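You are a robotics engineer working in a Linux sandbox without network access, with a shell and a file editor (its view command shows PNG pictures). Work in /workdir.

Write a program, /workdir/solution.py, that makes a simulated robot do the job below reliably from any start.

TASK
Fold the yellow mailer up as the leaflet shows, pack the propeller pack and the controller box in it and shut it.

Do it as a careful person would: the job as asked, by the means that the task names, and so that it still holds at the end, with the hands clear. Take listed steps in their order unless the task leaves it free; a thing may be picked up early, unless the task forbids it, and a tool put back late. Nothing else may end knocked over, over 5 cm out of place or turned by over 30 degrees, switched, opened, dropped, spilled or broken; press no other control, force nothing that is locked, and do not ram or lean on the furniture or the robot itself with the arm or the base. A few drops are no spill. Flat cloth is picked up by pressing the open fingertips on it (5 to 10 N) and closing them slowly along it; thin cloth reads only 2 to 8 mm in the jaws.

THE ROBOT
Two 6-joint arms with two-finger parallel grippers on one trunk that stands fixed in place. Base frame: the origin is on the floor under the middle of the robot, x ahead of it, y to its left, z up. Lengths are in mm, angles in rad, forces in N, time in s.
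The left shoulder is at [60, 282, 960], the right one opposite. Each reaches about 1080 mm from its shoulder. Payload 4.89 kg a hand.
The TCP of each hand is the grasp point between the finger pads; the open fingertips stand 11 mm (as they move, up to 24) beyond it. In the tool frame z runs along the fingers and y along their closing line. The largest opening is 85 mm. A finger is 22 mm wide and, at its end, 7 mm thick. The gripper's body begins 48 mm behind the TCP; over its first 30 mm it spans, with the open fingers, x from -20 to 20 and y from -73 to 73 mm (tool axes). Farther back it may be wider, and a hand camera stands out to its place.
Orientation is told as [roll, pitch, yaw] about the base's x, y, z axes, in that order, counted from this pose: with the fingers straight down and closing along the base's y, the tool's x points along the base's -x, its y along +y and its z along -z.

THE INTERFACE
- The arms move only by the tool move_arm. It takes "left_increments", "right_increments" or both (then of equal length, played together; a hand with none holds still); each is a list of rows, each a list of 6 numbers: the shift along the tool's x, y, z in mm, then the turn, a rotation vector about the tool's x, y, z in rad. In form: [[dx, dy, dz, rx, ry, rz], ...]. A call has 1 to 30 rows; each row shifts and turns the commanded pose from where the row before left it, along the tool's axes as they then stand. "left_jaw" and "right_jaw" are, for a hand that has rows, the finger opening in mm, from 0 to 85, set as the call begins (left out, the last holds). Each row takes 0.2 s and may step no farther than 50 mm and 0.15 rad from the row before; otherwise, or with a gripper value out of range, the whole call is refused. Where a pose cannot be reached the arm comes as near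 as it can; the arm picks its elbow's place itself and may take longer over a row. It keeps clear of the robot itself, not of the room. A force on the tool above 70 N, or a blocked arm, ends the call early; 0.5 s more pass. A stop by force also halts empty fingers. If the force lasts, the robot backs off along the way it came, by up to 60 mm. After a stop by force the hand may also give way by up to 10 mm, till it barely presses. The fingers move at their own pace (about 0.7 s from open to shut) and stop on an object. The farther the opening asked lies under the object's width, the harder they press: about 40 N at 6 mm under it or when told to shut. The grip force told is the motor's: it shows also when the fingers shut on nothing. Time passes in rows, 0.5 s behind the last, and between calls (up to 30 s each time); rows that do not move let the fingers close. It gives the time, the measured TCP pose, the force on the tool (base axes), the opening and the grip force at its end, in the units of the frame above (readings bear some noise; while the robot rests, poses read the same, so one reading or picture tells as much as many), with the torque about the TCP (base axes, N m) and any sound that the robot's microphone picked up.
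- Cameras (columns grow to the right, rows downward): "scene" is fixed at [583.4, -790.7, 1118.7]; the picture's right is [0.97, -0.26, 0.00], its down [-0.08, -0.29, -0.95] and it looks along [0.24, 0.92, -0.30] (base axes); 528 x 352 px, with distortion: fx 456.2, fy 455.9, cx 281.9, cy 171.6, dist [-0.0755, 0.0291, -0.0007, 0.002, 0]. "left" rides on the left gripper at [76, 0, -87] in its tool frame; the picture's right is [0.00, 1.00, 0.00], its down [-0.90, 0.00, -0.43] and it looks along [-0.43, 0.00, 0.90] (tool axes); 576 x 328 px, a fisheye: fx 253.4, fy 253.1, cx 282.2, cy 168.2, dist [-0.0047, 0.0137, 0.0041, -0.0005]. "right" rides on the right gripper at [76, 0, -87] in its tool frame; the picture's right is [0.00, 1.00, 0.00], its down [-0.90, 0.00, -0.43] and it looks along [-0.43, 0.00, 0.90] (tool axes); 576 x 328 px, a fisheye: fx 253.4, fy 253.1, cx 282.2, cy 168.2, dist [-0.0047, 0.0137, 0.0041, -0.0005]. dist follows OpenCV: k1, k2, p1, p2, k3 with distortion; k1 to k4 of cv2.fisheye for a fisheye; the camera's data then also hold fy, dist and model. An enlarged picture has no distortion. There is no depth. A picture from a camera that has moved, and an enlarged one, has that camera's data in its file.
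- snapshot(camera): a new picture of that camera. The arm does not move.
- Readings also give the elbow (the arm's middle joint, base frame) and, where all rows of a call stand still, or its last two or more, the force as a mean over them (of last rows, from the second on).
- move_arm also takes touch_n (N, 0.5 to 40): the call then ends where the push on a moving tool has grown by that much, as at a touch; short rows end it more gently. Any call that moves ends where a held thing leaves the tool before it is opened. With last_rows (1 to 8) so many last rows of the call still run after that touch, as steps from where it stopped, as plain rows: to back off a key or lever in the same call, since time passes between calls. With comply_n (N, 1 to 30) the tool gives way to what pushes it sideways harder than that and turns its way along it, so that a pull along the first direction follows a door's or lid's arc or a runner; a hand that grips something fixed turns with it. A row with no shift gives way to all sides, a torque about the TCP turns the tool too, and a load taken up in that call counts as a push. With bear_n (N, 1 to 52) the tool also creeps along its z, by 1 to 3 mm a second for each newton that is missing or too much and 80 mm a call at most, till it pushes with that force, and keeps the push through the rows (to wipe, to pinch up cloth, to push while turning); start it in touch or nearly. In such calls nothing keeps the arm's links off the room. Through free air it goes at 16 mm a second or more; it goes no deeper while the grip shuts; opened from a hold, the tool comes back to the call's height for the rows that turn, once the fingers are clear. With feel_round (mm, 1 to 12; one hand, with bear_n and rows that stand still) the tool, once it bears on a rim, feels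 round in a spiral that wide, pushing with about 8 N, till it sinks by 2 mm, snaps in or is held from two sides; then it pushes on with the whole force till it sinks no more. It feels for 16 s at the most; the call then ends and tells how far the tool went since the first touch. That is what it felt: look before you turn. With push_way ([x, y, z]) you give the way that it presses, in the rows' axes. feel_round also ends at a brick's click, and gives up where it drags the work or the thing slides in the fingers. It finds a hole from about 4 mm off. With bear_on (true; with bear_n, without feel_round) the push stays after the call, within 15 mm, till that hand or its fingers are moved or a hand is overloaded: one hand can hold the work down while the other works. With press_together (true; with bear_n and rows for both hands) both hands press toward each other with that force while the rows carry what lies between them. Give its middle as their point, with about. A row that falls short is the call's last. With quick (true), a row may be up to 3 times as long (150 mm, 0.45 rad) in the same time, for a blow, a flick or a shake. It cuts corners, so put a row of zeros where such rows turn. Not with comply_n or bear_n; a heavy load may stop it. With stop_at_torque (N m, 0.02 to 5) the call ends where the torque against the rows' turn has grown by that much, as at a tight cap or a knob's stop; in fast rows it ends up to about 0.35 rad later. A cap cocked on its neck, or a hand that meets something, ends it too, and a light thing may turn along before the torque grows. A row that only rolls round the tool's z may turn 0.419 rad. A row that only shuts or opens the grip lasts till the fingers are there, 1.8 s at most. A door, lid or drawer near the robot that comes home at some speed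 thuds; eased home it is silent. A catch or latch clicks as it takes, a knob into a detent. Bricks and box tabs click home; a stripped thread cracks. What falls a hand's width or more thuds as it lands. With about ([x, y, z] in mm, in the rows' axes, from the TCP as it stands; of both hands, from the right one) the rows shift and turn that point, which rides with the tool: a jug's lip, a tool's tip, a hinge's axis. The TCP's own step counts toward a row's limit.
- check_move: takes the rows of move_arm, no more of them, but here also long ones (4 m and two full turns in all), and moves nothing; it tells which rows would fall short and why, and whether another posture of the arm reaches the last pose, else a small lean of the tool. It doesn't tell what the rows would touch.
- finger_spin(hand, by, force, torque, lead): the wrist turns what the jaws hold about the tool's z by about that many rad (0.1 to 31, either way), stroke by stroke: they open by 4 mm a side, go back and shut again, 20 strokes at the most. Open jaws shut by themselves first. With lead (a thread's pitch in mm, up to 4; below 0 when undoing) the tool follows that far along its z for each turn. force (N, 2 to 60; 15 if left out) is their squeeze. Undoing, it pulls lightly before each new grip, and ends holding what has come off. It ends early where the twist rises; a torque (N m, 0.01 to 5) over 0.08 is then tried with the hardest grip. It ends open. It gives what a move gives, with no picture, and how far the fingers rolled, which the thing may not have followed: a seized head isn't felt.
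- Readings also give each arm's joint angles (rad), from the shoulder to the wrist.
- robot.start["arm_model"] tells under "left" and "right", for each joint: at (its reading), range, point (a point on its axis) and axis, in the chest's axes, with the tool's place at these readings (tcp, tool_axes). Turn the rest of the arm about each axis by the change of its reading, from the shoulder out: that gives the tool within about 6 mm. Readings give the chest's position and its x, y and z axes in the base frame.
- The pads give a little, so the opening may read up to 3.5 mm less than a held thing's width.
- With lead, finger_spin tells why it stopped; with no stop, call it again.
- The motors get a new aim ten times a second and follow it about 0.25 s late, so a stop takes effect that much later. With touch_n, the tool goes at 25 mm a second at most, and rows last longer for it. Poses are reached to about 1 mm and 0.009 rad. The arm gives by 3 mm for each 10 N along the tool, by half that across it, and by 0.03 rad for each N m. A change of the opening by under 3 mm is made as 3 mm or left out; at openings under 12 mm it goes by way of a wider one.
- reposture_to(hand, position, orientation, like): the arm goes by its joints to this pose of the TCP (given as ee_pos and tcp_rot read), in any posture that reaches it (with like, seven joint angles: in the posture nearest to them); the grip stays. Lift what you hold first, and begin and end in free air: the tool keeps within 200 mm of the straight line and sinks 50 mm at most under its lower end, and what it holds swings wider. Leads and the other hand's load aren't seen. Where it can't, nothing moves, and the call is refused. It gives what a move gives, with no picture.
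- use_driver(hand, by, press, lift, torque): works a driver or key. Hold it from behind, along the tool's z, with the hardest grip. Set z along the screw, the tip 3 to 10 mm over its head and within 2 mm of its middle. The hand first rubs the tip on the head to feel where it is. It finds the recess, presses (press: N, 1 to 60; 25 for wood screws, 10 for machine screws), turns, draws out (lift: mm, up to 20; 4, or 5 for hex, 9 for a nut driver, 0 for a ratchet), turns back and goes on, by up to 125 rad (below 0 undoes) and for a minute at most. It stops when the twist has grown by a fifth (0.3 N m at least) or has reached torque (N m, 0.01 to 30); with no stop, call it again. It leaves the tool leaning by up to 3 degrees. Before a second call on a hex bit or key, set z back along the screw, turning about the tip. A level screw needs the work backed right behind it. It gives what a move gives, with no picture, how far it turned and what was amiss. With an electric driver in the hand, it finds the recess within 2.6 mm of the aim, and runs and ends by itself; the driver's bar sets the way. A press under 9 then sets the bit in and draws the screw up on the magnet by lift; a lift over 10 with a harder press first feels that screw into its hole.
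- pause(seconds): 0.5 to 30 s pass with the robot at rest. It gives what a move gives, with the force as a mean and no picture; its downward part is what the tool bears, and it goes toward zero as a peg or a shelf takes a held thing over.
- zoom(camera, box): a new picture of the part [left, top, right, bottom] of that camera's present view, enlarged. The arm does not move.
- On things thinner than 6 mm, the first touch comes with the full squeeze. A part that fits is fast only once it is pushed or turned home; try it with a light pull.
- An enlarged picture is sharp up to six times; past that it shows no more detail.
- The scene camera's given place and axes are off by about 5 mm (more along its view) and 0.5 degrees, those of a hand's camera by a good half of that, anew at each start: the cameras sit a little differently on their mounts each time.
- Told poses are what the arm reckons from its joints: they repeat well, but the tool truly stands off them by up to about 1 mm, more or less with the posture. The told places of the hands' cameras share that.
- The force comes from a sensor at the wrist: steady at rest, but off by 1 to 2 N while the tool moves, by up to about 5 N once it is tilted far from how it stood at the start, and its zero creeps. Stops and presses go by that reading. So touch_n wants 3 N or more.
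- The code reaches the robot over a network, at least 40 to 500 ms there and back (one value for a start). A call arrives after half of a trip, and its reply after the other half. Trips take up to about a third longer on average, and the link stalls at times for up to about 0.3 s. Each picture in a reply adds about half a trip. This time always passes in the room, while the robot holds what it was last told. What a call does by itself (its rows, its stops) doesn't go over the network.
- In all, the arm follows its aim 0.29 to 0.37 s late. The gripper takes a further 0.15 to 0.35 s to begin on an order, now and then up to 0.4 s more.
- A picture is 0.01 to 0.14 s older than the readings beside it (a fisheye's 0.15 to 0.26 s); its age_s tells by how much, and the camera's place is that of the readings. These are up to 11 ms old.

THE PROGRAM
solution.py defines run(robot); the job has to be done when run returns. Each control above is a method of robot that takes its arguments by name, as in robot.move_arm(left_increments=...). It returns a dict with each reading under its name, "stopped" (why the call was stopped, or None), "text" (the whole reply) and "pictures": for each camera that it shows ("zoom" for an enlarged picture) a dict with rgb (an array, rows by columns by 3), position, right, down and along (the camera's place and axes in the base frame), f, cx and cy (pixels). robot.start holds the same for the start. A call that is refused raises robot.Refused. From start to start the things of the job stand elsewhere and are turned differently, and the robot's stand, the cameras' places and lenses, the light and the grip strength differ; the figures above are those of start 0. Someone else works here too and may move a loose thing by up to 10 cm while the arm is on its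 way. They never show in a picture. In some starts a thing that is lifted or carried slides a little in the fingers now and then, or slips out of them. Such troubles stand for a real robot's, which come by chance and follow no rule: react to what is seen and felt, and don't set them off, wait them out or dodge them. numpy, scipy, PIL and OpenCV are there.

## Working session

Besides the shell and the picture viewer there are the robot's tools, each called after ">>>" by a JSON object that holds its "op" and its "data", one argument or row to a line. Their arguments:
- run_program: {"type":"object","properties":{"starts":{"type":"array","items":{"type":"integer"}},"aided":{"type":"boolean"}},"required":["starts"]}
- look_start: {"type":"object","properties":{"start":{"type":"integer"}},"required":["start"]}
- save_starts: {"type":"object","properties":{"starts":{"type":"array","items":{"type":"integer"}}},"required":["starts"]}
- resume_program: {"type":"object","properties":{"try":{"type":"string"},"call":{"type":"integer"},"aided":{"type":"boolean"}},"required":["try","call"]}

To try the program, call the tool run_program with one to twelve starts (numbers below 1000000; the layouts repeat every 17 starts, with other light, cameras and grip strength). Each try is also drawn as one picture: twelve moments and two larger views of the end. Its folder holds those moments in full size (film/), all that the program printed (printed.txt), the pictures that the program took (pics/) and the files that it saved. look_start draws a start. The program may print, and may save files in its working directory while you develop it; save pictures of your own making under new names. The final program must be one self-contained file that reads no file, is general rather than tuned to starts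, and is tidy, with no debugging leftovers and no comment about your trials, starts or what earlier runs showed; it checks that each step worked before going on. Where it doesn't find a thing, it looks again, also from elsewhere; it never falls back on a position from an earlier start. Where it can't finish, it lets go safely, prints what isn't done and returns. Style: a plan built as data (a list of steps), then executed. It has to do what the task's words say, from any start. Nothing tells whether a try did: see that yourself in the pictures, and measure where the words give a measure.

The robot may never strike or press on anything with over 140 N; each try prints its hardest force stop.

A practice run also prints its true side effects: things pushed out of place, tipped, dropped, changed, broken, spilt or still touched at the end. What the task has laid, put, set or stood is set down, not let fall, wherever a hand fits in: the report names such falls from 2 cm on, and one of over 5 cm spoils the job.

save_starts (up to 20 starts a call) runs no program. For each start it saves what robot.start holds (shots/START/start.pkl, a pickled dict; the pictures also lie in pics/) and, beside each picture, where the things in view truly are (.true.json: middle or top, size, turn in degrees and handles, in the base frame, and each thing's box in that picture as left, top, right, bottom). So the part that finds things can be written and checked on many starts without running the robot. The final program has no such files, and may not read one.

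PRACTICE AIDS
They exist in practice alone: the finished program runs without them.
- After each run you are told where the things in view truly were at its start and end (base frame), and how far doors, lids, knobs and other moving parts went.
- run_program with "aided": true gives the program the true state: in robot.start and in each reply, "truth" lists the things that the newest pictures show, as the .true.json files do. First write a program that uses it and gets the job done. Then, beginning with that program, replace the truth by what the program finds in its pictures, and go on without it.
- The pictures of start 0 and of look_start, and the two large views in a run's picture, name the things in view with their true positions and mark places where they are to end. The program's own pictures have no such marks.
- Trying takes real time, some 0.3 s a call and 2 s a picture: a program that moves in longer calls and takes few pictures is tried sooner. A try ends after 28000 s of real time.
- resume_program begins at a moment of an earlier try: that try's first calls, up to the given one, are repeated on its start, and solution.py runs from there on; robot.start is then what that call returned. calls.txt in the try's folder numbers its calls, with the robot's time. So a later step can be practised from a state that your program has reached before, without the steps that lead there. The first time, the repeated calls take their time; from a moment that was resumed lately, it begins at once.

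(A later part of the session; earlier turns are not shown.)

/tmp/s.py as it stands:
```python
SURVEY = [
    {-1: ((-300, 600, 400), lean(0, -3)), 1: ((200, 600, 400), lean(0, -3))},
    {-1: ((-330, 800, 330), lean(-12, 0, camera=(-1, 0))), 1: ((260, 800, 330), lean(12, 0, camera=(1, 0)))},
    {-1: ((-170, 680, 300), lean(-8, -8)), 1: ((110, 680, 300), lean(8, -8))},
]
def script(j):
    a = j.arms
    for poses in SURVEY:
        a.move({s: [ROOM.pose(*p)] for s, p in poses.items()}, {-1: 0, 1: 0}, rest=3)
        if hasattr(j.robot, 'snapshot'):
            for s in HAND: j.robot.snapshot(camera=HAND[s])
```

```bash
cd /workdir; for r in 015 018 023 024 027 028 031 032 033 034; do echo "== $r"; grep -E "TRUTH|SAVED" runs/${r}*/log.txt | sed -E 's/TRUTH//; s/ +/ /g' | cut -c1-200 | uniq | tail -7; done; tail -25 /tmp/s.py >/dev/null
```

```text
== 015
 FW=1 TF=1 LID=8 BW=11 ([668.0, 39.0, 751.0], -92.0, 0)
 FW=1 TF=3 BW=49 LID=10 ([668.0, 39.0, 751.0], -92.0, 0)
 FW=1 LID=8 TF=1 BW=95 ([668.0, 39.0, 751.0], -92.0, 0)
 BW=135 FW=1 LBE=-1 RBE=-1 TF=1 ([668.0, 39.0, 751.0], -92.0, 0)
 BW=140 FW=1 LID=-8 LBE=-10 RBE=-10 TF=1 ([668.0, 39.0, 751.0], -92.0, 0)
 FW=1 BW=82 RBE=-1 LBE=-1 ([668.0, 39.0, 751.0], -92.0, 0)
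SAVED back at call 30
== 018
 BW=84 RBE=-12 FW=88 LID=-5 RFE=-13 LFE=-13 LBE=-12 ([670.0, 40.0, 751.0], -93.0, 0)
SAVED front at call 32
 LBE=144 FW=87 BW=80 LFE=-13 RFE=-13 RBE=-12 LID=-6 ([670.0, 33.0, 751.0], -94.0, 0)
 FW=87 BW=80 RFE=-13 RBE=-12 LID=-6 LBE=84 ([670.0, 34.0, 751.0], -94.0, 0)
 LFE=157 FW=75 BW=80 LBE=84 RFE=-13 RBE=-12 LID=-6 ([671.0, 34.0, 751.0], -94.0, 0)
 FW=75 BW=80 RFE=-13 RBE=-12 LFE=92 LID=-6 LBE=84 ([671.0, 34.0, 751.0], -94.0, 0)
SAVED ears1 at call 47
== 023
 RIW=117 RWT=10 ROW=85 RBE=89 RFE=93 FW=90 LFE=92 LBE=88 BW=86 LID=-10 ([670.0, 38.0, 752.0], -92.0, 0)
 RWT=28 RIW=134 ROW=90 RBE=90 FW=90 RFE=90 LFE=92 LBE=88 BW=86 LID=-10 ([669.0, 35.0, 752.0], -93.0, 0)
 RWT=43 RIW=128 ROW=90 RBE=90 FW=90 RFE=90 LFE=92 LBE=88 BW=86 LID=-10 ([669.0, 36.0, 751.0], -93.0, 0)
 RWT=56 RIW=123 ROW=90 RBE=90 RFE=90 FW=90 LFE=92 LBE=88 BW=87 LID=-10 ([669.0, 36.0, 751.0], -92.0, 0)
 RWT=58 RIW=121 ROW=90 RBE=90 RFE=90 FW=90 LFE=92 LBE=88 BW=87 LID=-10 ([669.0, 36.0, 751.0], -92.0, 0)
 RWT=39 RIW=96 ROW=85 RBE=89 RFE=89 FW=90 LFE=92 LBE=88 BW=87 LID=-10 ([669.0, 36.0, 751.0], -92.0, 0)
 FW=90 LFE=92 RIW=76 LBE=88 RWT=32 LID=-10 RBE=87 BW=86 RFE=89 ROW=52 ([670.0, 37.0, 752.0], -92.0, 0)
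== 024
 RWT=87 RIW=11 ROW=90 FW=90 LFE=91 RBE=90 RFE=93 LBE=88 LOW=1 BW=87 LID=-10 ([669.0, 38.0, 751.0], -92.0, 0)
 RWT=99 ROW=90 RIW=25 RBE=90 RFE=92 FW=90 LFE=91 LBE=88 BW=87 LOW=1 LID=-10 ([669.0, 38.0, 751.0], -92.0, 0)
 RWT=91 RIW=72 ROW=89 RBE=89 RFE=89 FW=90 LFE=91 LBE=88 BW=87 LOW=1 LID=-10 ([669.0, 36.0, 752.0], -92.0, 0)
 RWT=90 RIW=74 ROW=89 RBE=89 RFE=89 FW=90 LFE=91 LBE=88 BW=87 LOW=1 LID=-10 ([669.0, 36.0, 752.0], -92.0, 0)
 RWT=88 RIW=77 ROW=89 RBE=89 RFE=89 FW=90 LFE=91 LBE=88 BW=87 LOW=1 LID=-10 ([670.0, 36.0, 751.0], -92.0, 0)
 RWT=76 RIW=58 ROW=86 RBE=89 RFE=89 FW=90 LFE=91 LBE=88 BW=87 LOW=1 LID=-10 ([670.0, 36.0, 752.0], -92.0, 0)
 FW=90 LFE=91 RIW=45 LBE=88 RWT=54 LOW=1 LID=-10 BW=87 RBE=87 RFE=89 ROW=52 ([670.0, 36.0, 752.0], -92.0, 0)
== 027
 RWT=99 RIW=21 ROW=90 RFE=92 RBE=90 FW=90 LFE=91 LBE=88 BW=87 LOW=1 LID=-10 ([670.0, 38.0, 751.0], -92.0, 0)
 RIW=110 ROW=90 RWT=70 RFE=90 RBE=90 FW=90 LFE=91 LBE=88 BW=87 LOW=1 LID=-10 ([670.0, 37.0, 751.0], -92.0, 0)
 RIW=108 ROW=90 RWT=72 LIW=12 RFE=90 RBE=90 LWT=50 LOW=90 LFE=91 LBE=90 LID=-10 ([670.0, 39.0, 751.0], -92.0, 0)
 RIW=108 ROW=90 LWT=99 LIW=20 RWT=72 LOW=90 RFE=90 RBE=90 LFE=91 LBE=90 FW=90 BW=87 ([670.0, 39.0, 751.0], -92.0, 0)
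 RIW=107 LIW=99 LOW=90 ROW=90 RWT=73 LWT=82 LFE=90 RFE=90 RBE=90 LBE=90 FW=90 ([671.0, 38.0, 751.0], -92.0, 0)
 LWT=82 RWT=76 LOW=90 ROW=90 LFE=89 RFE=90 RIW=103 LIW=98 LBE=89 RBE=90 TF=1 ([670.0, 37.0, 751.0], -92.0, 0)
SAVED walls at call 127
== 028
 LWT=94 LIW=85 LOW=90 LBE=90 LFE=90 LID=-10 BW=89 FW=90 TF=1 RWT=95 RIW=85 ([670.0, 37.0, 752.0], -92.0, 0)
 LWT=95 LIW=85 LOW=90 LBE=90 LFE=90 LID=-10 BW=89 FW=90 TF=1 RWT=95 RIW=85 ([670.0, 37.0, 752.0], -92.0, 0)
 RWT=95 LWT=95 ROW=90 LOW=90 RFE=89 LFE=89 RIW=85 LIW=85 RBE=89 LBE=89 TF=1 ([670.0, 37.0, 752.0], -92.0, 0)
SAVED seated at call 150
 RWT=95 LWT=95 ROW=90 LOW=90 RFE=89 LFE=89 RIW=85 LIW=85 RBE=89 LBE=89 TF=1 ([670.0, 37.0, 752.0], -92.0, 0)
 RLW=2 TF=1 LID=-8 LWT=94 RWT=95 RBE=90 ROW=90 LIW=85 LBE=90 LOW=90 RIW=85 ([615.0, 203.0, 751.0], -100.0, 0)
 FW=90 LFE=89 LWT=94 LIW=85 LOW=90 RFE=90 RWT=95 RIW=85 LBE=90 ROW=90 LID=-7 BW=91 ([576.0, 317.0, 803.0], -138.0, 86)
== 031
 TF=146 FW=89 LFE=89 LID=-12 LWT=94 LIW=85 LOW=90 RWT=95 LBE=89 BW=90 RIW=85 ([673.0, 37.0, 751.0], -92.0, 0)
 FW=89 LFE=89 LWT=94 LIW=85 LOW=90 LBE=89 TF=83 BW=90 LID=-10 RWT=95 RIW=85 ([673.0, 37.0, 752.0], -92.0, 0)
SAVED tuck at call 198
 RLW=21 FW=91 LFE=90 LWT=94 LIW=85 LOW=90 LID=16 RWT=95 LBE=90 RBE=90 TF=78 ([672.0, 38.0, 753.0], -92.0, 1)
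 RLW=17 FW=91 LFE=90 LWT=94 LIW=85 LOW=90 LID=14 RWT=95 LBE=90 RBE=90 TF=81 RIW=85 ([672.0, 37.0, 753.0], -92.0, 1)
 FW=91 LFE=90 LWT=94 LIW=85 LOW=90 LBE=90 LID=20 TF=74 BW=91 RWT=95 RIW=85 ([671.0, 35.0, 753.0], -93.0, 2)
SAVED wing1 at call 208
== 032
 RLW=67 FW=91 LFE=90 LWT=94 LIW=85 LOW=90 RWT=95 RBE=90 LBE=90 ROW=90 RIW=85 BW=91 ([673.0, 38.0, 753.0], -92.0, 1)
 RLW=85 FW=91 LFE=90 LWT=94 LIW=85 LOW=90 RWT=95 RBE=90 LBE=90 ROW=90 LID=-9 RIW=85 ([673.0, 38.0, 753.0], -92.0, 1)
 RLW=104 FW=91 LFE=90 LWT=94 LIW=85 LOW=90 RWT=95 LID=-11 LBE=90 RBE=90 TF=83 ROW=90 ([673.0, 38.0, 753.0], -92.0, 1)
 RLW=130 FW=90 LFE=90 LWT=94 LIW=85 LOW=90 LID=-12 RWT=95 TF=83 LBE=90 RBE=90 RIW=85 ([673.0, 38.0, 752.0], -91.0, 0)
 RLW=155 FW=90 LFE=90 LWT=94 LIW=85 LID=-9 LOW=90 RWT=95 TF=83 LBE=90 RBE=90 RIW=85 ([673.0, 38.0, 752.0], -92.0, 0)
 FW=90 LFE=89 LWT=94 LIW=85 LOW=90 LBE=90 BW=90 LID=-10 RWT=95 RIW=85 ROW=90 ([673.0, 38.0, 752.0], -92.0, 0)
SAVED wing1 at call 222
== 033
 LID=65 TF=106 LLW=90 LWT=94 BW=91 FW=90 LIW=85 LOW=90 RLW=88 RWT=95 RIW=85 ROW=90 RBE=90 ([660.0, 39.0, 751.0], -79.0, 0)
 LID=76 TF=101 LLW=90 LWT=94 FW=90 BW=91 LIW=85 LOW=90 RLW=89 RWT=95 RIW=85 ROW=90 RBE=90 ([659.0, 39.0, 751.0], -79.0, 0)
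 LID=82 TF=97 LWT=94 LLW=90 FW=90 BW=91 LIW=85 LOW=90 RLW=89 RWT=95 RIW=85 ROW=90 RBE=90 ([659.0, 39.0, 751.0], -79.0, 0)
 LID=86 TF=93 LWT=94 LLW=90 FW=90 BW=91 LIW=85 LOW=90 RLW=89 RWT=95 RIW=85 ROW=90 RBE=90 ([659.0, 39.0, 751.0], -79.0, 0)
 LID=92 LWT=94 TF=88 FW=89 LLW=90 BW=91 LIW=85 LOW=90 RWT=95 RLW=89 RIW=85 ROW=90 RBE=90 ([659.0, 39.0, 751.0], -79.0, 0)
 LID=91 LWT=94 LLW=90 TF=89 FW=89 BW=91 LIW=85 LOW=90 RWT=95 RLW=89 RIW=85 ROW=90 RBE=90 ([659.0, 39.0, 751.0], -79.0, 0)
SAVED shut at call 274
== 034
 TF=112 LID=38 LLW=91 RLW=88 FW=91 RWT=95 LWT=94 BW=91 RIW=85 ROW=90 LIW=85 LOW=90 RBE=90 ([673.0, 35.0, 751.0], -90.0, 0)
 TF=112 LID=50 FW=91 LLW=91 RLW=88 LWT=94 RWT=95 BW=91 RIW=85 LIW=85 ROW=90 LOW=90 RBE=90 ([675.0, 35.0, 751.0], -90.0, 0)
 TF=108 LID=63 FW=91 LLW=91 LWT=94 RLW=88 RWT=95 BW=91 LIW=85 RIW=85 LOW=90 ROW=90 RBE=90 ([677.0, 36.0, 751.0], -89.0, 0)
 LID=63 TF=107 LLW=91 LWT=94 FW=90 RLW=88 BW=91 RWT=95 LIW=85 LOW=90 RIW=85 ROW=90 RBE=90 ([676.0, 36.0, 751.0], -89.0, 0)
 LID=92 TF=88 FW=89 LWT=94 LLW=91 BW=91 LIW=85 RWT=95 RLW=89 LOW=90 RIW=85 ROW=90 RBE=90 ([674.0, 36.0, 751.0], -89.0, 0)
 LID=91 LWT=94 TF=88 FW=89 RWT=95 LLW=91 BW=91 LIW=85 RLW=89 LOW=90 RIW=85 ROW=90 RBE=90 ([674.0, 36.0, 751.0], -89.0, 0)
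SAVED shut at call 269
```

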